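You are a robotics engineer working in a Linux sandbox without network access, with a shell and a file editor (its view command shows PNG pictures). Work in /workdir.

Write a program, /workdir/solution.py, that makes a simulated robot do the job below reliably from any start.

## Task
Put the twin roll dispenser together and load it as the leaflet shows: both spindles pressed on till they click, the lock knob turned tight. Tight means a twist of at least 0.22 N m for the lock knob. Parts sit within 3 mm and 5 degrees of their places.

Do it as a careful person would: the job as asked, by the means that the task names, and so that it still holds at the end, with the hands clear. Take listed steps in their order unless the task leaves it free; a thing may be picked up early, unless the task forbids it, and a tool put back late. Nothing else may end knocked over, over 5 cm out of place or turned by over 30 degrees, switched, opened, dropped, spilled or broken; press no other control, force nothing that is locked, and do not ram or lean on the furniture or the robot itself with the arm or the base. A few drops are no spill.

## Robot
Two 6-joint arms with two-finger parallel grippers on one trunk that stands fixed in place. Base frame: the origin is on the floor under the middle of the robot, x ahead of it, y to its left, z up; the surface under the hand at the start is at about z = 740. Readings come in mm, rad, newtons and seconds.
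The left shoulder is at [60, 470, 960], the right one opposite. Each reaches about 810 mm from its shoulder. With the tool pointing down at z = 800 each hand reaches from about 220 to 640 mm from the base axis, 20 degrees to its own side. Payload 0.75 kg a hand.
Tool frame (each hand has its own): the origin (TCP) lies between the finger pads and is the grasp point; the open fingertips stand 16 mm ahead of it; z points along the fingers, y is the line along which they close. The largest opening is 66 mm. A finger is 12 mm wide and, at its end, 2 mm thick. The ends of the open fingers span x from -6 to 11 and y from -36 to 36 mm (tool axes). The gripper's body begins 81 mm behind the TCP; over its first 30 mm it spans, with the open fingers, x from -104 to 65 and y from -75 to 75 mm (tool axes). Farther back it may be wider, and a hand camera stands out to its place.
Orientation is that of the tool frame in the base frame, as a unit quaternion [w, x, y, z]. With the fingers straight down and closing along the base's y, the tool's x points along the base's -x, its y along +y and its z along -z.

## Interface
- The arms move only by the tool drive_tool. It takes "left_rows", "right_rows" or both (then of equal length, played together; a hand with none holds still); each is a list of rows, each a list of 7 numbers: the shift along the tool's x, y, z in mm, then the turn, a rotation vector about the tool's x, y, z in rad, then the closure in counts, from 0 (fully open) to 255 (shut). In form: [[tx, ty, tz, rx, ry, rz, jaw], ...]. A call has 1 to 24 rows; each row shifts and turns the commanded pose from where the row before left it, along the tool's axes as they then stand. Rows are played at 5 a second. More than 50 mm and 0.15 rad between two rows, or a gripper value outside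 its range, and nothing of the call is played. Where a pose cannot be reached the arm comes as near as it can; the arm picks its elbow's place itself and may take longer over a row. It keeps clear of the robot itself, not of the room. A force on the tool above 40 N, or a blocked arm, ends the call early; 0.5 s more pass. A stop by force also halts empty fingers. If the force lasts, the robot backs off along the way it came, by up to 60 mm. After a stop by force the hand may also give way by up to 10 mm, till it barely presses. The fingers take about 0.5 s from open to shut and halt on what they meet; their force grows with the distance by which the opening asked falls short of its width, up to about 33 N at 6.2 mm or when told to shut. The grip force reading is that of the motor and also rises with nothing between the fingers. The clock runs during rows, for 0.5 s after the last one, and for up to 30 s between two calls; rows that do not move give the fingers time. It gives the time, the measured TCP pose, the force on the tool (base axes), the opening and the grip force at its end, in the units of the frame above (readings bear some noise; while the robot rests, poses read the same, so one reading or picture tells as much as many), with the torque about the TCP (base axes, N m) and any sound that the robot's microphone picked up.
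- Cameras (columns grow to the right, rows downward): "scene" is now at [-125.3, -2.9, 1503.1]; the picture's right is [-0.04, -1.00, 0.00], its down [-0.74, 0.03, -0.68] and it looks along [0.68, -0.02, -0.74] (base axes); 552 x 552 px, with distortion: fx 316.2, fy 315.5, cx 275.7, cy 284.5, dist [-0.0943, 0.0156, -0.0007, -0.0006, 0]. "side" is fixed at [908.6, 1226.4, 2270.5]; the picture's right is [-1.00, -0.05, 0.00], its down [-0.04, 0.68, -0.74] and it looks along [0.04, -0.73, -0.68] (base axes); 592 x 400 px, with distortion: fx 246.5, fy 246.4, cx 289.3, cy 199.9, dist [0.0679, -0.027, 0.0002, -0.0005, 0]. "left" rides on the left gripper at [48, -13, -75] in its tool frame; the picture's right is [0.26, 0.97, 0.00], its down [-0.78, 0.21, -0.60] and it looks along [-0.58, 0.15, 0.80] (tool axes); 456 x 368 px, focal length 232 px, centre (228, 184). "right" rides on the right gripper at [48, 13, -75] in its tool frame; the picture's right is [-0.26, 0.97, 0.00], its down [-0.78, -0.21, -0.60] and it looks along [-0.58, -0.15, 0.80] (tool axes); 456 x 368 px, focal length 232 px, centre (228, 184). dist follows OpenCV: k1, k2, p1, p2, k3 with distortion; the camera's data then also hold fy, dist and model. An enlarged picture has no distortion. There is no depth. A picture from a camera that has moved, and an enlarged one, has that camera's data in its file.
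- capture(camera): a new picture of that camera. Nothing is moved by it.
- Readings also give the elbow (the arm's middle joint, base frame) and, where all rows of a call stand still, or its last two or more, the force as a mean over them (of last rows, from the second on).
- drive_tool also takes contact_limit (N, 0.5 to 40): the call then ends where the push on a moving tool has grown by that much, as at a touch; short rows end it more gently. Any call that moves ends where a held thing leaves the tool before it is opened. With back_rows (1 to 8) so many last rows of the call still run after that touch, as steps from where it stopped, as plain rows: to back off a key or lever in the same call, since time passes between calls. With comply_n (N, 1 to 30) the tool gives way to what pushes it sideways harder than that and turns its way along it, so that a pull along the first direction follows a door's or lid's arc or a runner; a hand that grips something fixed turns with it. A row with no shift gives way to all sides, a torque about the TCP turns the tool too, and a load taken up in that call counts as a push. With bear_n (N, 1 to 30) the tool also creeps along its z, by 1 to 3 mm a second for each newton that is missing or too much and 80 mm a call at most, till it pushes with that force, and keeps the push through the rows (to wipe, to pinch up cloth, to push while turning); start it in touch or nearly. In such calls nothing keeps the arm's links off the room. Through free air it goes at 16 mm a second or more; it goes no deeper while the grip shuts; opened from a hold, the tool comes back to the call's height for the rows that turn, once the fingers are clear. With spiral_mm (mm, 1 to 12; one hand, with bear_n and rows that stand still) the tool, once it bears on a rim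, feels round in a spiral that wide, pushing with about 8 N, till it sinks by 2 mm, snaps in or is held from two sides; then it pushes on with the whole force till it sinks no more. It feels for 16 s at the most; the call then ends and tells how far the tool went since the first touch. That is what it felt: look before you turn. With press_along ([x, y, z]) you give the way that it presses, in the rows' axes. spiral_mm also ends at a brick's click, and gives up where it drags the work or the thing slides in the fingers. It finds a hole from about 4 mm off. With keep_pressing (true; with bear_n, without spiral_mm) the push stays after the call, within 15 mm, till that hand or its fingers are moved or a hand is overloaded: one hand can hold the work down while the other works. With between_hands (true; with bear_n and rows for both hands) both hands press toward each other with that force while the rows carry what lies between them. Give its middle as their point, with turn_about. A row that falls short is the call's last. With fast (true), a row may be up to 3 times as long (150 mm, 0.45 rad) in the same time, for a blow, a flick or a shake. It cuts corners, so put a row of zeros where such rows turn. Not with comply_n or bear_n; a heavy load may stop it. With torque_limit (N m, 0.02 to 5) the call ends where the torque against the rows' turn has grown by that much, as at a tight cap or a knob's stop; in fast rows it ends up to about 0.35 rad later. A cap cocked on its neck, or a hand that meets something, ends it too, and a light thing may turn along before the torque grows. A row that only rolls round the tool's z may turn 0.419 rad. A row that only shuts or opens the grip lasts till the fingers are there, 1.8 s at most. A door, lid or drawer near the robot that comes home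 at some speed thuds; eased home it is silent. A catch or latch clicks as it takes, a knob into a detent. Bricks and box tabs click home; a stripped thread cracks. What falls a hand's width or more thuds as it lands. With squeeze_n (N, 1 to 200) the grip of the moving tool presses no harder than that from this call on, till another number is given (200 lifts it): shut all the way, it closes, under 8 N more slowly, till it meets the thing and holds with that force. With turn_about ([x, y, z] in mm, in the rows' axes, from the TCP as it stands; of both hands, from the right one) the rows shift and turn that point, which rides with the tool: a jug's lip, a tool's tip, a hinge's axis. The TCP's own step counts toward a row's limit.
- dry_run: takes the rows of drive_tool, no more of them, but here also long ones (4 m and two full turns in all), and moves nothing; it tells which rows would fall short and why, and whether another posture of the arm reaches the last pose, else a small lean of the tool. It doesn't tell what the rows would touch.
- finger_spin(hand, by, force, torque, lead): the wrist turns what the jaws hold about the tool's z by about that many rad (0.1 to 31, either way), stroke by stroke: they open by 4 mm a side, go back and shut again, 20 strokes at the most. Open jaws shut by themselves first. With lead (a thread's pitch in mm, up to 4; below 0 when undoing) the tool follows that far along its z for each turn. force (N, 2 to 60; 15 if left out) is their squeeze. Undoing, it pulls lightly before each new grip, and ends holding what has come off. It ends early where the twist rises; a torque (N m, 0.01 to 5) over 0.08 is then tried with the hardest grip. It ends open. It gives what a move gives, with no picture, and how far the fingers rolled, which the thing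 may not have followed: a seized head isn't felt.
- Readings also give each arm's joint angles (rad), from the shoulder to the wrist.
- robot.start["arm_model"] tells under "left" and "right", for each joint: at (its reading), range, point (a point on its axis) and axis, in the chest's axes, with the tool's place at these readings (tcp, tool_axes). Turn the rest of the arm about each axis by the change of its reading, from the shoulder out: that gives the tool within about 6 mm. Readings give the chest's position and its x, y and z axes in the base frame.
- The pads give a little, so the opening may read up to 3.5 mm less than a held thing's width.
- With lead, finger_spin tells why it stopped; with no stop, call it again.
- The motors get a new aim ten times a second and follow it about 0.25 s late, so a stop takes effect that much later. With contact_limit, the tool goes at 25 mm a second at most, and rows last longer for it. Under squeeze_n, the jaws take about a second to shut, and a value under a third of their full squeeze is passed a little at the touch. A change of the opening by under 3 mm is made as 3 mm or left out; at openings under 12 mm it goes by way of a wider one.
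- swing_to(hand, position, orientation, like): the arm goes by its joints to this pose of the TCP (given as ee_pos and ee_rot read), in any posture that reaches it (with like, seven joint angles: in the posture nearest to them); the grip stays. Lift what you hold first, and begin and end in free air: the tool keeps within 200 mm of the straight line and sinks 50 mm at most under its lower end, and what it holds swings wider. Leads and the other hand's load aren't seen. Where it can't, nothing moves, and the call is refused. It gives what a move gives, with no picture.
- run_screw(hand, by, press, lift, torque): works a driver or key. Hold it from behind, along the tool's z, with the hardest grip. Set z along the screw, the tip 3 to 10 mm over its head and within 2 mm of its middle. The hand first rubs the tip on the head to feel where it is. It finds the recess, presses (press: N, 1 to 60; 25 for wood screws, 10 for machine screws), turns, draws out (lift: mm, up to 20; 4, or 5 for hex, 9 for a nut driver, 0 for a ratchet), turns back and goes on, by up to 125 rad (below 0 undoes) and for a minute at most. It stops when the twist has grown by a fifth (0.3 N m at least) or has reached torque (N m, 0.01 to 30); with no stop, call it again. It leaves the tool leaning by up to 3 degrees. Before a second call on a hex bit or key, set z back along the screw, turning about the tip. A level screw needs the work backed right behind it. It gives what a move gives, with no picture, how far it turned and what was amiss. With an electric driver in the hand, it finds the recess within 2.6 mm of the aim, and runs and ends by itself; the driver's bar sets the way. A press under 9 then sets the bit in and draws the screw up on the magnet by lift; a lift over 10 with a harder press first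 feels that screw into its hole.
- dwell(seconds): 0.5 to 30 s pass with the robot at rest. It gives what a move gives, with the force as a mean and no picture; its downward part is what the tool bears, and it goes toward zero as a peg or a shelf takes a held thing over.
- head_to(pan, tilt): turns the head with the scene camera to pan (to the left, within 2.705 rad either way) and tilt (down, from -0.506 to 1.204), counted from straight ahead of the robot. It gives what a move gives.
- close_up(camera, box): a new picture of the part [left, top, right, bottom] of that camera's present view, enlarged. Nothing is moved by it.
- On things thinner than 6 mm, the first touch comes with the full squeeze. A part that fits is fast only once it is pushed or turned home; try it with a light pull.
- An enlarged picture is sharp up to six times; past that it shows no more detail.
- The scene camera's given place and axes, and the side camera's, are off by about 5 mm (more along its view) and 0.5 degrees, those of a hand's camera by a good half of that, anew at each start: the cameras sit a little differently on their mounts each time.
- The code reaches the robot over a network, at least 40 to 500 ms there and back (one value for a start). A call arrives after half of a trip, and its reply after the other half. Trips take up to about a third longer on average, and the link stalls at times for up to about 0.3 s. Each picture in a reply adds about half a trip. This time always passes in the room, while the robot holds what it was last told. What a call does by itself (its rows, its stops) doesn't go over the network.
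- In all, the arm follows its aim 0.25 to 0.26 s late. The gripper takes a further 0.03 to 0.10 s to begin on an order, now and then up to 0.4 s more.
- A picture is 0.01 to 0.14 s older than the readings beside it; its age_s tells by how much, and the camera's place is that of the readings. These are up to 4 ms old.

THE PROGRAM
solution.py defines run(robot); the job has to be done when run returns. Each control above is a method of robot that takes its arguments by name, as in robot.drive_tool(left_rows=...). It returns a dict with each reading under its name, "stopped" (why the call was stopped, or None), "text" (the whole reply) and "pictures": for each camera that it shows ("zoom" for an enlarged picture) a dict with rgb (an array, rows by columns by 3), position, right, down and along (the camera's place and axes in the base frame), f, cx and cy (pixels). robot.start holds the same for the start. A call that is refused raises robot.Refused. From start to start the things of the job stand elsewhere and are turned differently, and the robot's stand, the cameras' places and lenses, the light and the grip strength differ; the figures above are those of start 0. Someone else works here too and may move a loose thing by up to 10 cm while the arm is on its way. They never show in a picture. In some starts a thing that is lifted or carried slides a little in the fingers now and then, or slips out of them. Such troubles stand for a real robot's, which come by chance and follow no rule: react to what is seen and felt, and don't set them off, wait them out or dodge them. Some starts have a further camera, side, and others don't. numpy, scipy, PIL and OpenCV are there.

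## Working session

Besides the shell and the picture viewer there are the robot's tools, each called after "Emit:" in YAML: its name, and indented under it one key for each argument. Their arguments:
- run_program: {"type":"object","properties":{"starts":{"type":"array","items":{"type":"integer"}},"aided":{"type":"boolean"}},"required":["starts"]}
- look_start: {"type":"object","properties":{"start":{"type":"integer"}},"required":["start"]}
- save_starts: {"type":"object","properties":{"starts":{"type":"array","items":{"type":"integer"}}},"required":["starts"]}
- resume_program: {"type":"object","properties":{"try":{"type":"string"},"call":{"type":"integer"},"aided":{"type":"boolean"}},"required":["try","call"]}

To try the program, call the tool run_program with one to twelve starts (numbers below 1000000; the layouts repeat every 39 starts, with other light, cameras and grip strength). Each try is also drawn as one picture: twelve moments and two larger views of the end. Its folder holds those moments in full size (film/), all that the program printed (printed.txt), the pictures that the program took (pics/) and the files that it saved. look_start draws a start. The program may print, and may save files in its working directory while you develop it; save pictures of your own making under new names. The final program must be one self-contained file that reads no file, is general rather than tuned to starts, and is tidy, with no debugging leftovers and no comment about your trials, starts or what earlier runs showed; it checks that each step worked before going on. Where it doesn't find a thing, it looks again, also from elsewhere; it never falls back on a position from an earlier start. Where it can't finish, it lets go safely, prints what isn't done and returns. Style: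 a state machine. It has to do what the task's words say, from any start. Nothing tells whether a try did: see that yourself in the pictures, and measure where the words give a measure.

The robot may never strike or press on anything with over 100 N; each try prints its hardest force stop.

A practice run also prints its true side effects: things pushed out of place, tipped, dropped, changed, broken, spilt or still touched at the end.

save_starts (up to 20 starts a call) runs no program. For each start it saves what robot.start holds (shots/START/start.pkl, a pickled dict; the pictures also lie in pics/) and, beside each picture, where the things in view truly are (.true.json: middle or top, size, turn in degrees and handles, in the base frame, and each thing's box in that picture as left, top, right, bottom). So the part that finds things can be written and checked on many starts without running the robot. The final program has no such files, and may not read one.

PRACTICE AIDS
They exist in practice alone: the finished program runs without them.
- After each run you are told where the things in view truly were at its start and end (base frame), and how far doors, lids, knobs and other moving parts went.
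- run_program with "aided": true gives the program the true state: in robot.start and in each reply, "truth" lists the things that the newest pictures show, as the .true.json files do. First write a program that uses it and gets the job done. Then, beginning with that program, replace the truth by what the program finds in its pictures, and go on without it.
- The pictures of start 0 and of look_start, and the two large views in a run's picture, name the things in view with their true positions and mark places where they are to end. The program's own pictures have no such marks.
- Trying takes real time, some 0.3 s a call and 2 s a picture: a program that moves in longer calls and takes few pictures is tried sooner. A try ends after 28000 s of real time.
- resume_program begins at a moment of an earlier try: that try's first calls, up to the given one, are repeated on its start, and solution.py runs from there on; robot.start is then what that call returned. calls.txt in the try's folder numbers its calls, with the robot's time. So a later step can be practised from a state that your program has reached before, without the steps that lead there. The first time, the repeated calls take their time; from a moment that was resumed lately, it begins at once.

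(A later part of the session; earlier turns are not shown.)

```bash
cd /workdir && cat src/50_bench.py src/40_shapes.py
```

```text
# -------------------------------------------------------------------- bench

IN_BLOCK = [(inverse(SHUTTER.rests[0]), BLOCK.solids[0])]
IN_SLOT = np.array([6, 0.7, 0, 0.02, 0.003, 0.01])
PARTS = (COVER, ROLL, ROLL, SHUTTER, PLATE, SPINDLE, SPINDLE, RING, RING, KNOB)
CELL = 3.0


def disc(radius):
    return cv2.getStructuringElement(cv2.MORPH_ELLIPSE, (2 * int(radius) + 1,) * 2)


class Relief:
    """Heights over the bench, widened by a margin."""

    SHAPE = tuple(int(size / CELL) for size in BenchMap.SHAPE)

    def __init__(self, ground, bodies, margin):
        heights = ground
        for pose, solid in bodies:
            points = carry(pose, solid.points)
            layer = np.zeros_like(heights)
            hull = cv2.convexHull(np.int32(16 * self.cells(points)[:, ::-1]))
            heights = np.maximum(heights, cv2.fillConvexPoly(layer, hull, float(points[:, 2].max()), shift=4))
        self.heights, self.margin = cv2.dilate(heights, disc(margin / CELL)), margin

    @staticmethod
    def cells(points):
        return (points[..., :2] - BenchMap.ORIGIN) / CELL

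    @classmethod
    def places(cls):
        return np.moveaxis(np.indices(cls.SHAPE), 0, -1) * CELL + BenchMap.ORIGIN

    @classmethod
    def lookup(cls, grid, points):
        cells = np.clip(np.rint(cls.cells(points)).astype(int), 0, np.subtract(cls.SHAPE, 1))
        return grid[cells[..., 0], cells[..., 1]]

    def depth(self, poses, points):
        """For each pose, how deep the deepest of the points that it carries lies under the relief."""
        depths = [np.zeros(0)]
        for first in range(0, len(poses), 200):
            carried = carry(poses[first:first + 200], points)
            depths.append((self.lookup(self.heights, carried) - carried[..., 2]).max(-1))
        return np.concatenate(depths)


# The robot's own platform, and the same with the gap that the robot keeps to it.
PLATFORM = np.float32(840 * (Relief.places()[..., 0] < 176))
KEEP_OUT = Relief(np.float32(850 * (Relief.places()[..., 0] < 190)), [], 0)


class Bench:
    """What stands where: the parts, the block, and the heights of all else."""

    def __init__(self):
        self.things = []
        self.ground = np.full(Relief.SHAPE, TABLE, np.float32)
        self.top = np.zeros(Relief.SHAPE, bool)
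        self.bare = np.zeros(Relief.SHAPE, bool)

    def all(self, shape):
        return [thing for thing in self.things if thing.shape is shape]

    def one(self, shape):
        return next(iter(self.all(shape)), None)

    def loose(self, shape):
        return [thing for thing in self.all(shape) if not isinstance(thing.carrier, Thing)]

    def others(self, thing):
        """Everything but a thing and what rides on it."""
        return [other for other in self.things if thing not in (other, other.carrier)]

    def with_riders(self, thing):
        return bodies_of(other for other in self.things if thing in (other, other.carrier))

    def put_down(self, thing):
        """Take a thing off its carrier and let it rest on the bench below."""
        thing.put_on(None)
        rest = thing.shape.rests[0]
        thing.pose = shift(*thing.pose[:2, 3], TABLE) @ turn(Z, heading(thing.pose @ inverse(rest))) @ rest

    def relief(self, margin, *without):
        standing = [thing for thing in self.things if not isinstance(thing.carrier, Hand)
                    and thing not in without and thing.carrier not in without]
        return Relief(np.maximum(self.ground, PLATFORM), bodies_of(standing), margin)

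    def missing(self):
        shapes = list(PARTS)
        for thing in self.things:
            if thing.shape in shapes:
                shapes.remove(thing.shape)
        return shapes

    def outline_top(self, view):
        """Find the bench's near and side edges in the map."""
        places = np.dstack([Relief.places(), np.full(Relief.SHAPE, TABLE)])
        wood, x, y = sample(view, view.colours["wood"], places) > 0.3, places[..., 0], places[..., 1]
        near = x[wood[:, abs(y[0]) < 450].mean(1) > 0.45].min()
        across = y[:, wood[abs(x[:, 0] - near - 200) < 200].mean(0) > 0.35]
        self.top = (x >= near + 6) & (y >= across.min() + 6) & (y <= across.max() - 6)

    def region(self, view):
        """Pixels of a view in which parts may show."""
        rays = view.rays(np.moveaxis(np.indices(view.size[::-1]), 0, -1)[..., ::-1])
        spots = hit_level(view.eye, rays, TABLE + 15)
        return Relief.lookup(self.top, spots) & (rays[..., 2] < -0.3) & (spots[..., 0] < 830)

    def map_the_rest(self, view, hiding):
        """Note where the bench is bare, and how high anything unknown may be.

        What is hidden counts as bare if no part is missing and nothing unknown stands near it.
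        """
        wood = sum(view.colours[key] for key in ("wood", "shade", BLOCK)) > 0.4
        known = cv2.dilate(silhouette(view, hiding + bodies_of(self.things)), disc(6)) > 0
        strange = cv2.morphologyEx(np.uint8(~wood & ~known & view.rgb.any(2)), cv2.MORPH_OPEN, disc(7))
        maybe = cv2.morphologyEx(np.uint8(strange | known), cv2.MORPH_CLOSE, disc(12))
        places = np.dstack([Relief.places(), np.full(Relief.SHAPE, TABLE)])
        standing = (sample(view, strange, places) > 0) & self.top
        hidden = sample(view, np.uint8(known), places) > 0
        if not self.missing():
            hidden &= cv2.dilate(np.uint8(standing), disc(100 / CELL)) > 0
        self.bare = ~standing & self.top & (self.bare | ~hidden)
        for thing in self.things:
            if not isinstance(thing.carrier, Hand):
                self.bare |= Relief(np.zeros_like(self.ground), thing.bodies, 9).heights > 0
        ground = np.full(Relief.SHAPE, TABLE, np.float32)
        for height in range(20, 320, 20):
            ground[standing] = TABLE + height
            standing &= sample(view, maybe, places + [0, 0, height]) > 0
        self.ground = np.where(hidden & ~self.bare, np.maximum(self.ground, ground), ground)

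    def hiding(self, thing, arms):
        return arms + bodies_of(other for other in self.things if other is not thing)

    def mark(self, thing):
        """What shows best where a thing stands: the cover once it is on the plate, else the thing itself."""
        return next((cover for cover in self.all(COVER) if cover.carrier is thing), thing)

    def track(self, thing, views, arms):
        """Refit a standing thing; gives how sure it is to be there, or None if it is hidden."""
        before = thing.pose
        if thing.shape is SHUTTER:
            block = self.one(BLOCK)
            fit(block, views, self.hiding(block, arms), ON_BENCH / 4, reaches=(5, 3, 2))
            middle = block.pose @ SHUTTER.rests[0]
            thing.pose = middle @ shift((inverse(middle) @ before)[0, 3])
            score = judge(thing, views, self.hiding(thing, arms), IN_SLOT, frame=thing.pose)
        else:
            mark = self.mark(thing)
            seen = Thing(mark.shape, mark.pose)
            score = judge(seen, views, self.hiding(mark, arms))
            thing.pose = seen.pose @ inverse(mark.pose) @ before
        if score is None or score < SURE:
            thing.pose = before
        return score

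    def update(self, view, hiding):
        """Bring all that is known up to date with a map of the bench."""
        for thing in [thing for thing in self.things if not thing.carrier and thing.shape is not BLOCK]:
            score = self.track(thing, [view], hiding)
            if score is not None and score < SURE:
                if thing.shape is PLATE:
                    self.find_plate_again(view, hiding)
                else:
                    self.things.remove(thing)
        self.search(view, hiding)
        self.map_the_rest(view, hiding)

    def find_plate_again(self, view, hiding):
        """Find the plate with all that is on it after it was shifted."""
        plate = self.one(PLATE)
        riders = [thing for thing in self.things if thing.carrier is plate]
        mark = self.mark(plate)
        companions = [(inverse(mark.pose) @ pose, solid) for pose, solid in bodies_of(riders) if mark is plate]
        found = find(view, mark.shape, self.others(plate), hiding, self.region(view), companions)
        if not found:
            raise Trouble("the back plate does not show")
        if riders and abs(wrap(heading(found.pose) - heading(mark.pose))) > np.pi / 2:
            found = half_turn(found)
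        plate.pose = found.pose @ inverse(mark.pose) @ plate.pose

    def search(self, view, hiding):
        """Look in a view for the parts that are missing."""
        region = self.region(view)
        for shape in self.missing():
            thing = find(view, shape, self.things, hiding, region, IN_BLOCK if shape is SHUTTER else ())
            if thing and shape is SHUTTER:
                self.things = self.others(self.one(BLOCK)) if self.one(BLOCK) else self.things
                self.things.append(Thing(BLOCK, thing.pose @ IN_BLOCK[0][0]))
                thing.companions = []
            if thing:
                self.things.append(thing)


# ------------------------------------------------------------------- shapes

class Solid:
    """A convex body, given by its corners."""

    def __init__(self, points):
        hull = ConvexHull(points)
        self.points = hull.points[hull.vertices]
        self.faces = np.unique(hull.equations.round(3), axis=0)
        self.middle = self.points.mean(0)
        self.radius = length(self.points - self.middle).max()

    def entry(self, eye, rays):
        """How far each unit ray from the eye goes before it enters; inf if it misses or starts inside."""
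        entry = np.full(len(rays), np.inf)
        near = length(np.cross(rays, self.middle - eye)) < self.radius
        if near.any() and (self.faces @ np.r_[eye, 1]).max() > 0:
            rate = rays[near] @ self.faces[:, :3].T + 1e-9
            crossing = -(self.faces @ np.r_[eye, 1]) / rate
            enter = np.where(rate < 0, crossing, 0).max(1)
            entry[near] = np.where(enter < np.where(rate > 0, crossing, np.inf).min(1), enter, np.inf)
        return entry


def circle(radius, z, x=0.0, y=0.0, sides=36):
    angle = np.arange(sides) * 2 * np.pi / sides
    return np.c_[x + radius * np.cos(angle), y + radius * np.sin(angle), np.full(sides, z)]


def box(xs, ys, zs):
    return Solid(list(itertools.product(xs, ys, zs)))


def lathe(*profile, x=0.0, sides=36):
    """A round body through the (radius, z) points of a profile."""
    return Solid(np.vstack([circle(radius, z, x, sides=sides) for radius, z in profile]))


def rounded(half_x, half_y, *profile, xs=(-1, 1), ys=(-1, 1)):
    """A body over some corners of a rectangle, rounded off by the (radius, z) points of a profile."""
    return Solid(np.vstack([circle(radius, z, i * half_x, j * half_y, 16)
                            for i in xs for j in ys for radius, z in profile]))


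def rectangle(xs, ys, z):
    return np.array([[xs[i], ys[j], z] for i, j in ((0, 0), (1, 0), (1, 1), (0, 1))], float)


def along_loop(loop, spacing):
    """Points spaced along a closed polygon, and its direction at each."""
    sides = np.roll(loop, -1, 0) - loop
    ends = np.cumsum(length(sides))
    count = int(ends[-1] / spacing) + 4
    places = (np.arange(count) + 0.5) * ends[-1] / count
    side = np.searchsorted(ends, places)
    direction = unit(sides)[side]
    return loop[side] + sides[side] - direction * (ends[side] - places)[:, None], direction


UPRIGHT = np.eye(4)


@dataclass(eq=False)
class Shape:
    """A kind of thing, with its origin in the middle of its underside.

    holes are the mouths of dark openings, counterclockwise as seen from outside;
    period is the turn about z after which it looks the same (0 if it is round);
    rests are the ways in which it can stand or lie on the bench.
    """
    name: str
    solids: list
    holes: list = field(default_factory=list)
    period: float = 0.0
    mass: float = 0.03
    rests: tuple = (UPRIGHT,)

    def __post_init__(self):
        self.points = np.vstack([solid.points for solid in self.solids])
        self.low, self.high = self.points.min(0), self.points.max(0)
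        self.middle = (self.low + self.high) / 2


PEG_X, FLOOR, POST_TOP = 64.0, 4.0, 143.0
SLOT = np.array([46.0, -61.5, FLOOR])
LYING = shift(-52, 0, 18) @ turn(Y, np.pi / 2)
COVER_WALL = ((7, 0), (7, 113), (5, 115))

PLATE = Shape(
    "back plate",
    [rounded(121, 69, (5.2, 0), (7, 3), (7, 13.7)), box((7, 85), (-67, -56), (13, 17.6)),
     lathe((6, 13), (6, 114), sides=16), lathe((3.8, 114), (3.8, POST_TOP), sides=16),
     *(lathe((6, 13), (6, 20), x=x, sides=16) for x in (-PEG_X, PEG_X))],
    [rectangle((10, 82), (-63.8, -59.0), 17.6)], period=2 * np.pi, mass=0.27)
SPINDLE = Shape(
    "spindle", [lathe((18.1, 0), (18.1, 95.5), (13, 104))], [circle(7.3, 0)[::-1]], mass=0.08,
    rests=(LYING, UPRIGHT, shift(z=104) @ turn(Y, np.pi)))
RING = Shape("brake ring", [lathe((28, 0), (28, 9.3), (27, 10))], [circle(18.8, 9.3)], mass=0.02)
ROLL = Shape("roll", [lathe((23, 0), (52, 4), (52, 94.5), (23, 98), sides=48)], [circle(22.6, 98)], mass=0.12)
SHUTTER = Shape("shutter", [box((-35.5, 35.5), (-2, 2), (0, 90))], period=np.pi, rests=(shift(z=8),))
BLOCK = Shape("slotted block", [box((-45, 45), (-25, 25), (0, 28))], period=np.pi)
COVER = Shape(
    "cover",
    [rounded(117, 65, (7, 97), *COVER_WALL[1:]), rounded(117, 65, *COVER_WALL, ys=(1,)),
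     *(rounded(117, 65, *COVER_WALL, xs=(side,)) for side in (-1, 1)),
     *(box((side * 82, side * 117), (-72, -69), (0, 97)) for side in (-1, 1)), lathe((21, 115), (21, 131))],
    [circle(4.5, 131)], period=2 * np.pi, mass=0.25)
KNOB = Shape(
    "lock knob",
    [Solid([[17.9 * np.cos(a), 17.9 * np.sin(a), z] for z in (8, 21.4)
            for a in np.add.outer(np.arange(6) * 60, (-7, 7)).ravel() * DEG]), lathe((11, 0), (11, 8))],
    period=np.pi / 3, mass=0.02)

# A finger as it stands when shut, by its x range and thickness at some z; then the gripper's body.
FINGER = Solid([[x, y, z] for z, xs, thickness in ((16, (-2, 10), 2), (-29, (-10, 23), 21), (-81, (-22, 34), 21))
                for x in xs for y in (0, thickness)])
GRIPPER = (box((-25, 35), (-75, 75), (-110, -81)), box((-35, 35), (-32, 32), (-235, -105)),
           box((-112, -62), (-24, 24), (-150, -95)), box((-62, -35), (-24, 24), (-150, -115)),
           box((42, 68), (-26, 26), (-96, -68)))
ARM_LINK = box((-35, 35), (-35, 35), (-30, 330))


def gripper_bodies(width):
    """Poses in the tool frame and solids of a gripper that is open by this width."""
    fingers = [(np.diag([1, side, 1, 1]) @ shift(y=width / 2), FINGER) for side in (-1, 1)]
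    return fingers + [(UPRIGHT, solid) for solid in GRIPPER]


def skin(bodies, spacing):
    """Points spread over the outsides of some bodies."""
    points = []
    for pose, solid in bodies:
        low, high = solid.points.min(0), solid.points.max(0)
        counts = np.ceil((high - low) / spacing).astype(int) + 1
        grid = np.stack(np.meshgrid(*map(np.linspace, low, high, counts)), -1).reshape(-1, 3)
        depth = (grid @ solid.faces[:, :3].T + solid.faces[:, 3]).max(1)
        points.append(carry(pose, np.vstack([solid.points, grid[(depth < 0.5) & (depth > -0.7 * spacing)]])))
    return np.vstack(points)


class Thing:
    """A shape at a pose. With a carrier (a hand or the plate) it rides along with that.

    companions are bodies, in the thing's own frame, that always go with it and hide parts of it.
    """

    def __init__(self, shape, pose, companions=()):
        self.shape, self.local, self.carrier, self.companions = shape, pose, None, list(companions)

    @property
    def pose(self):
        return self.local if self.carrier is None else self.carrier.pose @ self.local

    @pose.setter
    def pose(self, pose):
        self.local = pose if self.carrier is None else inverse(self.carrier.pose) @ pose

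    def put_on(self, carrier):
        pose, self.carrier = self.pose, carrier
        self.pose = pose

    @property
    def middle(self):
        return carry(self.pose, self.shape.middle[None])[0]

    @property
    def points(self):
        return carry(self.pose, self.shape.points)

    @property
    def bodies(self):
        pose = self.pose
        return [(pose, solid) for solid in self.shape.solids]


def bodies_of(things):
    return [body for thing in things for body in thing.bodies]
```

```bash
cd /workdir && cat src/45_vision.py src/25_calib.py; cat dev.py brief.py trb.py sh.py snap.py rs
```

```text
# ------------------------------------------------------------------- vision

# Colours as ln(red / green), ln(blue / green) and ln(brightness), each counted
# from that of the wood: the mean, then the spread.
COLOURS = (
    ("wood", (0, 0, -0.1), (0.05, 0.08, 0.4)),
    ("shade", (0.08, -0.12, -0.5), (0.08, 0.14, 0.4)),
    (PLATE, (-0.18, 0.25, 0.4), (0.04, 0.06, 0.28)),
    (SPINDLE, (-0.21, 0.32, -0.2), (0.05, 0.07, 0.28)),
    (RING, (0.55, -0.4, 0.0), (0.15, 0.25, 0.45)),
    (ROLL, (-0.04, 0.29, 0.3), (0.06, 0.06, 0.35)),
    (SHUTTER, (0.03, -0.85, 0.0), (0.1, 0.2, 0.45)),
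    (SHUTTER, (-0.04, -0.35, 0.35), (0.06, 0.15, 0.2)),
    (BLOCK, (0.15, -0.25, -0.2), (0.07, 0.12, 0.35)),
    (COVER, (-0.55, 0.6, 0.0), (0.18, 0.15, 0.4)),
    (KNOB, (-0.14, 0.27, -1.1), (0.08, 0.1, 0.35)),
)
SURE = 0.5
ON_BENCH = np.array([20, 20, 0, 0, 0, 0.3])
ANYHOW = np.array([5, 5, 8, 0.08, 0.08, 0.05])
ON_POST = np.array([2, 2, 2, 0, 0, 0.1])
IN_HAND = np.array([3, 0.5, 3, 0.01, 0.08, 0.01])


def tones(rgb):
    level = np.log(rgb.astype(np.float32) + 4)
    return np.dstack([np.minimum(level[..., 0] - level[..., 1], 0.9),
                      np.maximum(level[..., 2] - level[..., 1], -1.3),
                      np.log(rgb.mean(2, dtype=np.float32) + 4)])


def sort_colours(view, wood_tones):
    """Give a view the chance of each colour at each pixel. wood_tones keeps each camera's wood."""
    rgb = cv2.GaussianBlur(view.rgb, (0, 0), 0.8)
    tone, wood = tones(rgb), looks_wooden(rgb)
    if wood.mean() > 0.15 or view.camera not in wood_tones:
        wood_tones[view.camera] = np.percentile(tone[wood], (50, 70), axis=0)[(0, 0, 1), (0, 1, 2)] - (0, 0, 0.05)
    tone -= wood_tones[view.camera]
    chances = {}
    for key, mean, spread in COLOURS:
        distance = np.square((tone - np.float32(mean)) / np.float32(spread)).sum(2)
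        chances[key] = chances.get(key, 0) + (1 + distance / 6) ** -5
    total = sum(chances.values()) + 1e-3
    view.colours = {key: value / total for key, value in chances.items()}
    view.colours[PLATE] += 0.8 * view.colours[SPINDLE]
    view.colours[SPINDLE] += 0.45 * view.colours[KNOB]
    return view


def sample(view, image, points):
    """An image's values where a grid of points shows."""
    pixels = view.project(points).astype(np.float32)
    return cv2.remap(image, pixels[..., 0], pixels[..., 1], cv2.INTER_LINEAR, borderMode=cv2.BORDER_REPLICATE)


def first_hit(view, bodies, points):
    """How far in front of each point its line of sight meets a body; -inf if it meets none."""
    rays = unit(points - view.eye)
    entry = np.full(len(points), np.inf)
    for pose, solid in bodies:
        entry = np.minimum(entry, solid.entry((view.eye - pose[:3, 3]) @ pose[:3, :3], rays @ pose[:3, :3]))
    return length(points - view.eye) - entry


def silhouette(view, bodies):
    mask = np.zeros(view.size[::-1], np.uint8)
    for pose, solid in bodies:
        pixels = np.clip(view.project(carry(pose, solid.points)), -1e4, 1e4)
        cv2.fillConvexPoly(mask, cv2.convexHull(pixels.round().astype(np.int32)), 1)
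    return mask


def outline(view, thing, hiding=(), spacing=2.0):
    """Points on a thing's visible edges, the way out of it across the line of sight, and which are of holes."""
    loops = []
    for pose, solid in thing.bodies:
        corners = carry(pose, solid.points)
        rays = unit(corners - view.eye)
        ahead = unit(rays.mean(0))
        across = unit(np.cross(ahead, [0.3, 0.5, 0.8]))
        flat = rays @ np.c_[across, np.cross(ahead, across)] / np.maximum(rays @ ahead, 0.02)[:, None]
        loops.append((corners[cv2.convexHull(np.float32(flat * 500), returnPoints=False)[:, 0]], False))
    for hole in thing.shape.holes:
        mouth = carry(thing.pose, hole)
        if unit(np.cross(mouth[1] - mouth[0], mouth[2] - mouth[1])) @ unit(view.eye - mouth[0]) > 0.3:
            loops.append((mouth, True))
    parts = [(*along_loop(loop, spacing), hole) for loop, hole in loops]
    points, directions = (np.vstack([part[i] for part in parts]) for i in (0, 1))
    holes = np.concatenate([np.full(len(part[0]), part[2]) for part in parts])
    outward = unit(np.cross(directions, points - view.eye))
    own = first_hit(view, thing.bodies, points + outward * ~holes[:, None])
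    keep = np.where(holes, own < 1, np.isinf(own)) & (view.local(points)[:, 2] > 20)
    keep &= view.shows(view.project(points), 3)
    hiding = [*hiding, *((thing.pose @ pose, solid) for pose, solid in thing.companions)]
    for step in (-1.5, 1.5):
        keep[keep] = first_hit(view, hiding, points[keep] + step * outward[keep]) < 1
    return points[keep], outward[keep], holes[keep]


def find_edges(view, shape, points, outward, holes, reach):
    """How far out the true edge lies from each outline point, and how clear it is (0 to 1)."""
    pixel = np.median(view.local(points)[:, 2]) / view.f
    step = max(pixel / 2, reach / 20)
    rim = int(np.ceil(max(2 * pixel, reach / 4, 0.8) / step))
    count = int(np.ceil(reach / step)) + rim
    offsets = np.arange(-count, count + 1) * step
    lines = points[:, None] + offsets[:, None] * outward[:, None]
    aside = unit(np.cross(outward, points - view.eye))[:, None] * max(pixel, 0.6)
    image = view.rgb.astype(np.float32)
    colour = sum(sample(view, image, lines + side * aside) for side in (-1, 0, 1)) / 3
    colour = gaussian_filter1d(colour, 1.2, axis=1)
    own = gaussian_filter1d(sample(view, view.colours[shape], lines), rim / 3, axis=1)
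    here, inside, outside = slice(rim, -rim), slice(0, -2 * rim), slice(2 * rim, None)
    slope = length(np.gradient(colour, axis=1))[:, here]
    level = colour.mean(2) + 20
    contrast = length(colour[:, inside] - colour[:, outside]) / (level[:, inside] + level[:, outside])
    fitting = np.where(holes[:, None], np.clip(3 * np.log(level[:, inside] / level[:, outside]), 0, 1),
                       (0.2 + own[:, inside]) * (1.2 - own[:, outside]) / 1.44)
    peaks = (slope >= np.roll(slope, 1, 1)) & (slope >= np.roll(slope, -1, 1))
    merit = (peaks * np.sqrt(slope) * fitting * np.exp(-(offsets[here] / reach) ** 2))[:, 1:-1]
    row, best = np.arange(len(points)), merit.argmax(1) + 1
    fine = np.clip(peak_offset(*(slope[row, best + k] for k in (-1, 0, 1))), -0.5, 0.5)
    clear = np.minimum(contrast[row, best] / 0.15, 1) * np.minimum(2 * fitting[row, best], 1) * peaks[row, best]
    return offsets[here][best] + fine * step, clear, np.full(len(points), np.hypot(0.25, 0.4 * pixel))


def fit(thing, views, hiding, spread, frame=None, reaches=(8, 4, 2, 1.5)):
    """Move a thing until its outline lies on the edges in the views.

    spread tells how far it may be shifted and turned in the axes of frame (by
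    default the base axes at its middle). Gives the share of the visible outline
    that lies on an edge, and that outline's length.
    """
    frame = shift(*thing.middle) if frame is None else frame
    moved, before = np.zeros(6), thing.pose
    for reach in reaches:
        rows, found = [], []
        for view in views:
            points, outward, holes = outline(view, thing, hiding)
            if len(points) >= 5:
                found.append(find_edges(view, thing.shape, points, outward, holes, reach))
                normals = outward @ frame[:3, :3]
                rows.append(np.c_[normals, np.cross(carry(inverse(frame), points), normals)] * spread)
        if not rows:
            return 0.0, 0.0
        rows, (misses, clear, noise) = np.vstack(rows), np.hstack(found)
        step = np.zeros(6)
        for scale in (2, 1, 0.5, 0.25, 0.25):
            left = (misses - rows @ step) / np.maximum(scale * reach, 1.5 * noise)
            weight = 0.15 * clear / (noise * (1 + left ** 2)) ** 2
            step = np.linalg.solve(rows.T * weight @ rows + np.eye(6), rows.T * weight @ misses - moved)
        moved += step
        thing.pose = frame @ nudge(step * spread) @ inverse(frame) @ thing.pose
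    if not thing.shape.period:
        thing.pose = thing.pose @ turn(Z, -heading(inverse(before) @ thing.pose))
    on_edge = abs(misses - rows @ step) < 2.2 * noise
    return float((np.minimum(2 * clear, 1) * on_edge).mean()), 2.0 * len(misses)


def likeness(views, thing, hiding):
    """How well colours and dark holes bear out a thing's outline: 1 at best, 0 for no sign of it."""
    marks = []
    for view in views:
        points, outward, holes = outline(view, thing, hiding)
        if len(points):
            pairs = points[:, None] + outward[:, None] * np.array([[-1.7], [2.2]])
            own = sample(view, view.colours[thing.shape], pairs)
            level = np.log(sample(view, view.rgb, pairs).mean(2) + 10)
            marks += [(own[:, 0] - own[:, 1])[~holes], np.clip(4 * (level[:, 0] - level[:, 1]), 0, 1)[holes]]
    return float(np.concatenate(marks).mean()) if marks else 0.0


def guesses(view, shape, companions, seed):
    """For each way of resting, the thing near a seed point that the colours suit best."""
    size = shape.high - shape.low
    margin = np.clip(size[:2].max() / 14, 3, 10)
    steps = np.arange(-size[:2].max() / 3 - 8, size[:2].max() / 3 + 8, margin * 0.8)
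    shifts = np.stack(np.meshgrid(steps, steps, [0]), -1).reshape(-1, 3)
    colour = cv2.GaussianBlur(view.colours[shape], (0, 0), 0.3 * margin * view.f / length(seed - view.eye))
    for rest in shape.rests:
        period = shape.period if abs(rest[2, 2]) > 0.5 else 2 * np.pi
        middle = carry(rest, shape.middle[None])[0]
        place = hit_level(view.eye, seed - view.eye, TABLE + min(middle[2], 10 if shape is PLATE else 60))
        ranked = []
        for yaw in np.arange(0, period + 1e-3, 2.4 * margin / size.max()):
            thing = Thing(shape, shift(*place[:2], TABLE) @ turn(Z, yaw) @ rest, companions)
            points, outward, holes = outline(view, thing, spacing=size.max() / 16)
            if (~holes).sum() > 8:
                inside, outside = (sample(view, colour, (points + side * margin * outward)[~holes] + shifts[:, None])
                                   for side in (-0.7, 0.7))
                scores = (inside - outside).mean(1)
                thing.pose = shift(*shifts[scores.argmax()]) @ thing.pose
                ranked.append((scores.max(), thing))
        if ranked:
            yield max(ranked, key=lambda entry: entry[0])[1]


def half_turn(thing):
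    pivot = shift(*thing.middle)
    return Thing(thing.shape, pivot @ turn(Z, np.pi) @ inverse(pivot) @ thing.pose, thing.companions)


def two_ways(thing):
    """Whether a thing differs from itself turned by half on the bench."""
    return thing.shape.period > np.pi or lies(thing.pose)


def judge(thing, views, hiding, spread=ON_BENCH, **options):
    """Fit a thing to the views; gives how sure it is to be there (0 to 1), or None if too little of it shows."""
    support, seen = fit(thing, views, hiding, spread, **options)
    if seen < 0.5 * length(thing.shape.high - thing.shape.low):
        return None
    return (support + likeness(views, thing, hiding)) / 2


def find(view, shape, known, hiding, region, companions=()):
    """Look in a region (a mask) of a view for one more thing of a shape; gives it or None."""
    taken = silhouette(view, hiding + bodies_of(thing for thing in known if thing.shape is not PLATE))
    mask = np.uint8((view.colours[shape] > 0.5) & region & (cv2.dilate(taken, np.ones((5, 5))) == 0))
    hiding = hiding + bodies_of(known)
    radius = length(shape.high - shape.low) / 2
    best, best_score = None, SURE
    for _ in range(8):
        depth = cv2.distanceTransform(np.pad(mask, 1), cv2.DIST_L2, 3)[1:-1, 1:-1]
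        if depth.max() < 2.5 or best_score > 0.7:
            break
        peak = np.array(np.unravel_index(depth.argmax(), depth.shape)[::-1])
        span = radius * view.f / view.local(hit_level(view.eye, view.rays(peak), TABLE))[2]
        core = np.argwhere(depth > 0.45 * depth.max())[:, ::-1]
        seed = core[length(core - peak) <= span].mean(0)
        for spot in (seed, peak):
            cv2.circle(mask, tuple(int(value) for value in spot), int(0.7 * span) + 3, 0, -1)
        for guess in guesses(view, shape, companions, hit_level(view.eye, view.rays(seed), TABLE)):
            for thing in [guess, half_turn(guess)] if two_ways(guess) else [guess]:
                score = judge(thing, [view], hiding, reaches=(radius / 10 + 3, 5, 3, 2)) or 0
                score *= min(1, len(outline(view, thing, hiding)[0]) / (1.2 * radius))
                if score > best_score and not any(overlap(thing, other) for other in known):
                    best, best_score = thing, score
    return best


def overlap(one, other):
    """Whether two things on the bench would stand in each other."""
    if {one.shape, other.shape} == {SHUTTER, BLOCK}:
        return False
    hulls = [cv2.convexHull(np.float32(thing.points[:, :2])) for thing in (one, other)]
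    return cv2.intersectConvexConvex(*hulls)[0] > 0.25 * min(map(cv2.contourArea, hulls))


# -------------------------------------------------------------- calibration

class Calibration:
    """How far the cameras and the arms truly are from where they are read.

    The scene camera has a pose error. Each arm has a mount error, an offset in
    each joint and a pose error of its camera. All of them are fitted to the
    bench grain as the hand cameras see it from several postures.
    """

    SCENE_SPREAD = np.array([4, 4, 6, 0.008, 0.008, 0.008])
    ARM_SPREAD = np.array([4, 4, 4, 0.008, 0.008, 1e-4,
                           0.02, 0.015, 0.015, 0.04, 0.04, 0.04,
                           2.5, 2.5, 2.5, 0.004, 0.004, 0.004])

    def __init__(self):
        self.sightings = []
        self.adopt(np.zeros(42))

    def adopt(self, values):
        self.values = values
        self.scene = nudge(values[:6] * self.SCENE_SPREAD)
        self.mount, self.offsets, self.camera = {}, {}, {}
        for side, part in zip(SIDES, values[6:].reshape(2, -1) * self.ARM_SPREAD):
            place = shift(*shoulder(side))
            self.mount[side] = place @ nudge(part[:6]) @ inverse(place)
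            self.offsets[side] = part[6:12]
            self.camera[side] = nudge(part[12:])

    def tool(self, side, q):
        """True tool pose(s) at read joint angles."""
        return self.mount[side] @ tool_pose(side, q + self.offsets[side])

    def joints(self, side, pose):
        """Joint readings at which the tool truly has this pose."""
        return joints_for(side, inverse(self.mount[side]) @ pose) - self.offsets[side]

    def camera_pose(self, camera, given, q=None):
        """True pose of a camera whose pose is given as read."""
        if camera == "scene":
            return given @ self.scene
        return self.tool(camera, q) @ inverse(tool_pose(camera, q)) @ given @ self.camera[camera]

    def add(self, view, given, q, matches, scene_pose):
        """Note the grain matches of a hand view against a map drawn from scene_pose."""
        pixels, points = (m[::len(m) // 50 + 1] for m in matches)
        self.sightings.append((view.camera, q, inverse(tool_pose(view.camera, q)) @ given,
                               (pixels - view.centre) / view.f, carry(inverse(scene_pose), points)))

    def solve(self, scene_given):
        """Fit all errors to the sightings; gives what is left of them, in pixels."""
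        def misses(values):
            self.adopt(values)
            scene = self.camera_pose("scene", scene_given)
            out = [values]
            for side, q, on_tool, flat, rays in self.sightings:
                points = hit_level(scene[:3, 3], rays @ scene[:3, :3].T, TABLE)
                local = carry(inverse(self.tool(side, q) @ on_tool @ self.camera[side]), points)
                out.append(((local[:, :2] / local[:, 2:] - flat) * 500).ravel())
            return np.concatenate(out)

        fit = least_squares(misses, self.values, max_nfev=5)
        fit = least_squares(misses, fit.x, loss="soft_l1", f_scale=2.0, max_nfev=4)
        return np.median(abs(misses(fit.x)[42:])) / 2
# ---- dev only
import pickle as _pk, time as _tm, os as _os, sys as _sys, traceback as _tb, io as _io
np.set_printoptions(precision=2,suppress=True,linewidth=200)
_T=[]; sys_print=print
def print(*a): pass
def tr(*a):
    s=' '.join(('%.2f'%x if isinstance(x,(float,np.floating)) else str(x)) for x in a); _T.append(s); open('trace.txt','a').write(s+'\n')
class Logged:
    def __init__(s,robot):
        s.r=robot; s.start=robot.start; s.Refused=robot.Refused; s.n=0; s.t=robot.start.get('time',0); s.last=robot.start; s.truth=None
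    def __getattr__(s,k):
        f=getattr(s.r,k)
        def g(**a):
            r=f(**a); s.n+=1; s.t=r.get('time',s.t); s.truth=r.get('truth',s.truth)
            if 'time' in r:
                s.last=r; h=a.get('hand') or ('left' if 'left_rows' in a else 'right')
                ex=[l for l in r['text'].split('\n') if not l.startswith(('time','left','right','chest','head')) or 'turned' in l or 'rolled' in l]
                open('calls.log','a').write('%d %.1f %s %s %s p%s F%s w%s g%s %s %s\n'%(s.n,s.t,k,h,{x:y for x,y in a.items() if x not in('left_rows','right_rows','position','orientation','like','hand')},r[h+'_ee_pos'],r[h+'_ft_force'],r[h+'_grip_width'],r[h+'_finger_force'],r['stopped'] or '',ex or ''))
                if ex or r['stopped']: tr('   !',s.n,r['stopped'] or '',' | '.join(ex)[:300])
            return r
        return g
def _consts():
    d={k:v for k,v in globals().items() if isinstance(v,(type,Shape,Solid)) and getattr(v,'__module__',__name__)==__name__}
    return d
def _save(job,R,state):
    ids={id(v):k for k,v in _consts().items()}; ids[id(R)]='robot'
    class P(_pk.Pickler):
        def persistent_id(s,o): return ids.get(id(o))
    import zlib
    b=_io.BytesIO(); P(b).dump((job,R.n,state)); open('snap_%d_%s.pkl'%(R.n,state),'wb').write(zlib.compress(b.getvalue(),1))
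def _load(path,R):
    import zlib
    class U(_pk.Unpickler):
        def persistent_load(s,k): return R if k=='robot' else globals()[k]
    return U(_io.BytesIO(zlib.decompress(open(path,'rb').read()))).load()
exec(open('/workdir/viz.py').read())
_state=['']
_look=Job.look
def _l(s,*a,**k):
    v=_look(s,*a,**k); R=s.rig.robot
    for x in v:
        cv2.imwrite('v_%d_%s.jpg'%(R.n,x.camera),overlay(x,s.bench.things,s.arms(),2)[...,::-1],[1,88])
        _pk.dump(dict(camera=x.camera,png=cv2.imencode('.png',x.rgb)[1],pose=x.pose,f=x.f,centre=x.centre,tones=dict(s.wood_tones),truth=R.truth,state=_state[0],
            hands={k:(h.q,h.width,h.pose) for k,h in s.rig.hands.items()},things=[(t.shape.name,t.pose,getattr(t.carrier,'side',t.carrier is not None),t is (s.move and s.move.thing)) for t in s.bench.things]),open('look_%03d.pkl'%R.n,'wb'))
    return v
Job.look=_l
_judge=judge; _quiet=[0]
def judge(thing,views,hiding,*a,**k):
    b=thing.pose; m=thing.middle; r=_judge(thing,views,hiding,*a,**k)
    if 'reaches' not in k and (views[0].size[0]<1000 or length(thing.middle-m)>2 or (r or 0)<.6):
        tr('   fit',thing.shape.name,[v.camera[0] for v in views],r if r is None else round(r,2),thing.middle-m,as_step(thing.pose@inverse(b))[3:]/DEG)
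    return r
_bm=Bench.map_the_rest
def _m(s,view,hiding):
    _bm(s,view,hiding)
    H=s.relief(3).heights-TABLE
    cv2.imwrite('map.jpg',np.vstack([cv2.resize(overlay(view,s.things,hiding,1),None,fx=.6,fy=.6,interpolation=cv2.INTER_AREA)[::-1,::-1,::-1],cv2.resize(np.uint8(np.dstack([s.top*100,s.bare*100,np.clip(H*.8+(H>0)*50,0,255)])),(1020,480),interpolation=cv2.INTER_NEAREST)[::-1,::-1]]))
Bench.map_the_rest=_m
def st(job,tag):
    m=job.move; h=m.hand; r=inverse(job.goal())@m.thing.pose; L=job.rig.robot.last
    tr('   ',tag,'rel',r[:3,3].round(1),(as_step(r)[3:]/DEG).round(1),'F',L.get(h.side+'_mean force',L[h.side+'_ft_force']),'w',h.width,*(['Tz',h.twist] if m.thing.shape is KNOB else []))
def near(job,thing):
    T=[t for t in job.rig.robot.truth or [] if KIND.get(t['name']) is thing.shape]
    return min(T,key=lambda t:length(np.array(t['centre'])-thing.middle)) if T else None
def tru(job,tag,save=True):
    m=job.move; V=job.look('scene',around(np.vstack([m.thing.points,job.plate.points]),8)); t=near(job,m.thing); p=near(job,job.plate)
    if save: cv2.imwrite('e_%s.jpg'%tag,overlay(V[0],job.bench.things,job.arms(),2)[...,::-1])
    if t and p: tr('    true',tag,(np.array(t['centre'])-p['centre'])-(carry(job.goal(),m.thing.shape.middle[None])[0]-job.plate.middle),'tilt',t['tilt'],'yaw',t['yaw'],'plate',p['centre'],p['yaw'],p['tilt'])
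_go=Hand.go; _job=[None]
def _g(s,pose,*a,**k):
    r=_go(s,pose,*a,**k); J=_job[0]
    if (len(a)>1 or k.get('push') is not None) and J and J.move and J.move.thing.carrier is s: st(J,'%d p%d to %.0f'%(s.rig.robot.n,a[1] if len(a)>1 else k['push'],(inverse(J.goal())@pose@J.move.thing.local)[2,3]))
    return r
Hand.go=_g
_roll=Hand.roll
def _r(s,a,*b,**k):
    r=_roll(s,a,*b,**k)
    if abs(a)<.1: tr('      twist',s.twist,s.force)
    return r
Hand.roll=_r
def run(robot):
    R=Logged(robot); t0=_tm.time()
    if R.t>0:
        w=open('/workdir/resume.txt').read().split(); job,R.n,name=_load(w[0],R); job.__dict__={'strokes':0,'snug':False,**job.__dict__}; state=getattr(job,w[1] if len(w)>1 else name)
    else: job=Job(R); state=job.calibrate
    _job[0]=job
    if _os.path.exists('/workdir/hook.py'): exec(open('/workdir/hook.py').read(),globals())
    if globals().get("EXP"): EXP(job); state=None
    try:
        while state:
            _save(job,R,state.__name__); m=job.move; name=_state[0]=state.__name__
            if globals().get('STOP') and STOP(job,name): break
            tr('%d %.0fs %s'%(R.n,R.t,name),*([m.thing.shape.name,m.hand.side,'seat' if m.seat else 'spot %s'%m.goal[:2,3],'cost %.1f pitch %d->%d rise %d'%(m.cost,180-lean(m.thing.pose@m.grip)/DEG,180-lean(job.goal()@m.grip)/DEG,m.rise)] if name=='approach' else []))
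            try: state=state()
            except Trouble as e: tr('TROUBLE',e); state=job.after(e)
            if name in('grip','align','slot_in','confirm_slot','press','thread','screw','regrip','tighten') and job.move: st(job,name) if name!='grip' else tr('    w',job.move.hand.width)
    except Exception: tr(_tb.format_exc()[-900:])
    tr('end %d calls %.0fs sim %.0fs real'%(R.n,R.t,_tm.time()-t0),'seated',sum(bool(s.part) for s in job.seats))
    sys_print('\n'.join([l for l in _T[:-1] if l.startswith(('TROUBLE','Trace'))][-4:]+_T[-1:]))
import sys,glob,re
# brief.py RUN [start] : one line per move
for f in sorted(glob.glob('/workdir/runs/%03d_start%s/trace.txt'%(int(sys.argv[1]),sys.argv[2] if len(sys.argv)>2 else '*'))):
    print('==',f.split('/')[-2]); line=''; st=''; last=''
    for l in open(f):
        l=l.rstrip(); m=re.match(r'(\d+) (\d+)s (\w+)(.*)',l)
        if m:
            st=m[3]
            if st=='approach':
                print(line); line='%s %s'%(m[1],re.sub(r'\s+',' ',m[4]).replace('brake ','').replace('back ','').replace('lock ','').replace(' cost','').replace(' pitch','').replace(' rise 0','').replace('left','L').replace('right','R').replace('spot ','').replace(' seat',''))+':'
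            elif st in('search','revisit','give_up','tighten','screw','thread'): line+=' '+{'screw':'s'}.get(st,st)
            elif st=='align' and last=='align': line+=' +'
            last=st
        elif l.startswith(('TROUBLE','Trace','end')): line+=' <<'+l[:70]+'>>'
        elif l.startswith('   !') and 'snap' not in l: line+=' !'+l[4:60]
        elif l.startswith('   fit') and st=='check' and 'plate' not in l and ('cover' not in l or 'cover' in line):
            g=re.search(r"\] (\S+) \[(.*?)\] \[(.*?)\]",l); line+=' chk %s z%.1f t%.1f'%(g[1],float(g[2].split()[2]),max(abs(float(x)) for x in g[3].split()[:2]))
        elif l.startswith('   fit') and st=='align' and not ('plate' in l and 'plate' not in line[:12]) and not ('cover' in l and 'knob' in line):
            g=re.search(r"\] (\S+) \[(.*?)\] \[(.*?)\]",l); d=sum(float(x)**2 for x in g[2].split())**.5; a=sum(float(x)**2 for x in g[3].split())**.5
            line+=' (%s %.0fmm %.0f°)'%(g[1],d,a)
        elif re.match(r'\s+\d+ p\d+ to',l) and st in('enter','close','slot_in'): line+='.'
    print(line)
import sys,glob,re
# trb.py RUN [starts]: context of first troubles
for f in sorted(glob.glob('/workdir/runs/%03d_start*/trace.txt'%int(sys.argv[1]))):
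    k=f.split('start')[-1].split('/')[0]
    if len(sys.argv)>2 and k not in sys.argv[2:]: continue
    L=[re.sub(r'\s+',' ',l).replace('; the commanded pose is now the measured one','')[:150] for l in open(f)]; seen={}; ap=''; st=''
    for i,l in enumerate(L):
        if re.match(r'\d+ \d+s approach',l): ap=l
        if re.match(r'\d+ \d+s ',l): st=' '.join(l.split()[:3])
        if l.startswith(('TROUBLE','Trace')):
            key=re.sub(r'\d+','',l); seen[key]=seen.get(key,0)+1
            if seen[key]<=2: print(k,'|',ap[:90].replace('approach ',''),'|',st,'|',l[8:].replace('the ',''))
    print(k,L[-1])
import sys,glob; from tools import *
# sh.py RUN[_START] height cols names...
a=sys.argv[1].split('_'); d=glob.glob('/workdir/runs/%03d_start%s'%(int(a[0]),a[1] if len(a)>1 else '*'))[0]
ims=[im(sorted(glob.glob(d+'/'+n+'*'))[0]) for n in sys.argv[4:]]
H=int(sys.argv[2]); sheet([cv2.resize(i,(i.shape[1]*H//i.shape[0],H),interpolation=cv2.INTER_AREA) for i in ims],int(sys.argv[3]),'/workdir/tmp/a.png')
import build,sys,os
_cwd=os.getcwd(); os.chdir('/workdir/tmp')
exec(build.src+open('/workdir/dev.py').read()); os.chdir(_cwd); print=sys_print
def snap(run,n,start='*'):
    import glob
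    class R: pass
    return _load(glob.glob('/workdir/runs/%03d_start%s/snap_%s_*.pkl'%(run,start,n))[0],R())[0]

import glob,pickle
SH={s.name:s for s in (PLATE,SPINDLE,RING,ROLL,SHUTTER,BLOCK,COVER,KNOB)}
def looks(run,start='*'): return sorted(glob.glob('/workdir/runs/%03d_start%s/look_*.pkl'%(run,start)))
def look(f):
    d=pickle.load(open(f,'rb')); v=View(d['camera'],dict(rgb=cv2.imdecode(d['png'],1),f=d['f'],cx=d['centre'][0]+.5,cy=d['centre'][1]+.5),d['pose'])
    d['view']=sort_colours(v,d['tones']); d['T']=[Thing(SH[t[0]],t[1]) for t in d['things']]; d['n']=int(f[-7:-4])
    d['moved']=next((T for T,t in zip(d['T'],d['things']) if t[3]),None)
    d['arms']=[(P@p,s) for q,w,P in d['hands'].values() for p,s in gripper_bodies(w)]+[(l,ARM_LINK) for k,(q,w,P) in d['hands'].items() for l in link_poses(k,q)[1:3]]
    d['hide']=lambda t:d['arms']+bodies_of(o for o in d['T'] if o is not t)
    return d
__all__=[k for k in globals() if not k.startswith('__')]
#!/bin/bash
# rs RUN CALL STATE : set the resume point
cd /workdir; f=$(ls runs/$(printf %03d $1)_start${4:-*}/snap_$2_$3.pkl 2>/dev/null | head -1); [ -z "$f" ] && f=$(ls runs/$(printf %03d $1)_start${4:-*}/snap_$2[._]*pkl | head -1); echo "/workdir/$f $3" > resume.txt; cat resume.txt; python3 build.py dev.py
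```

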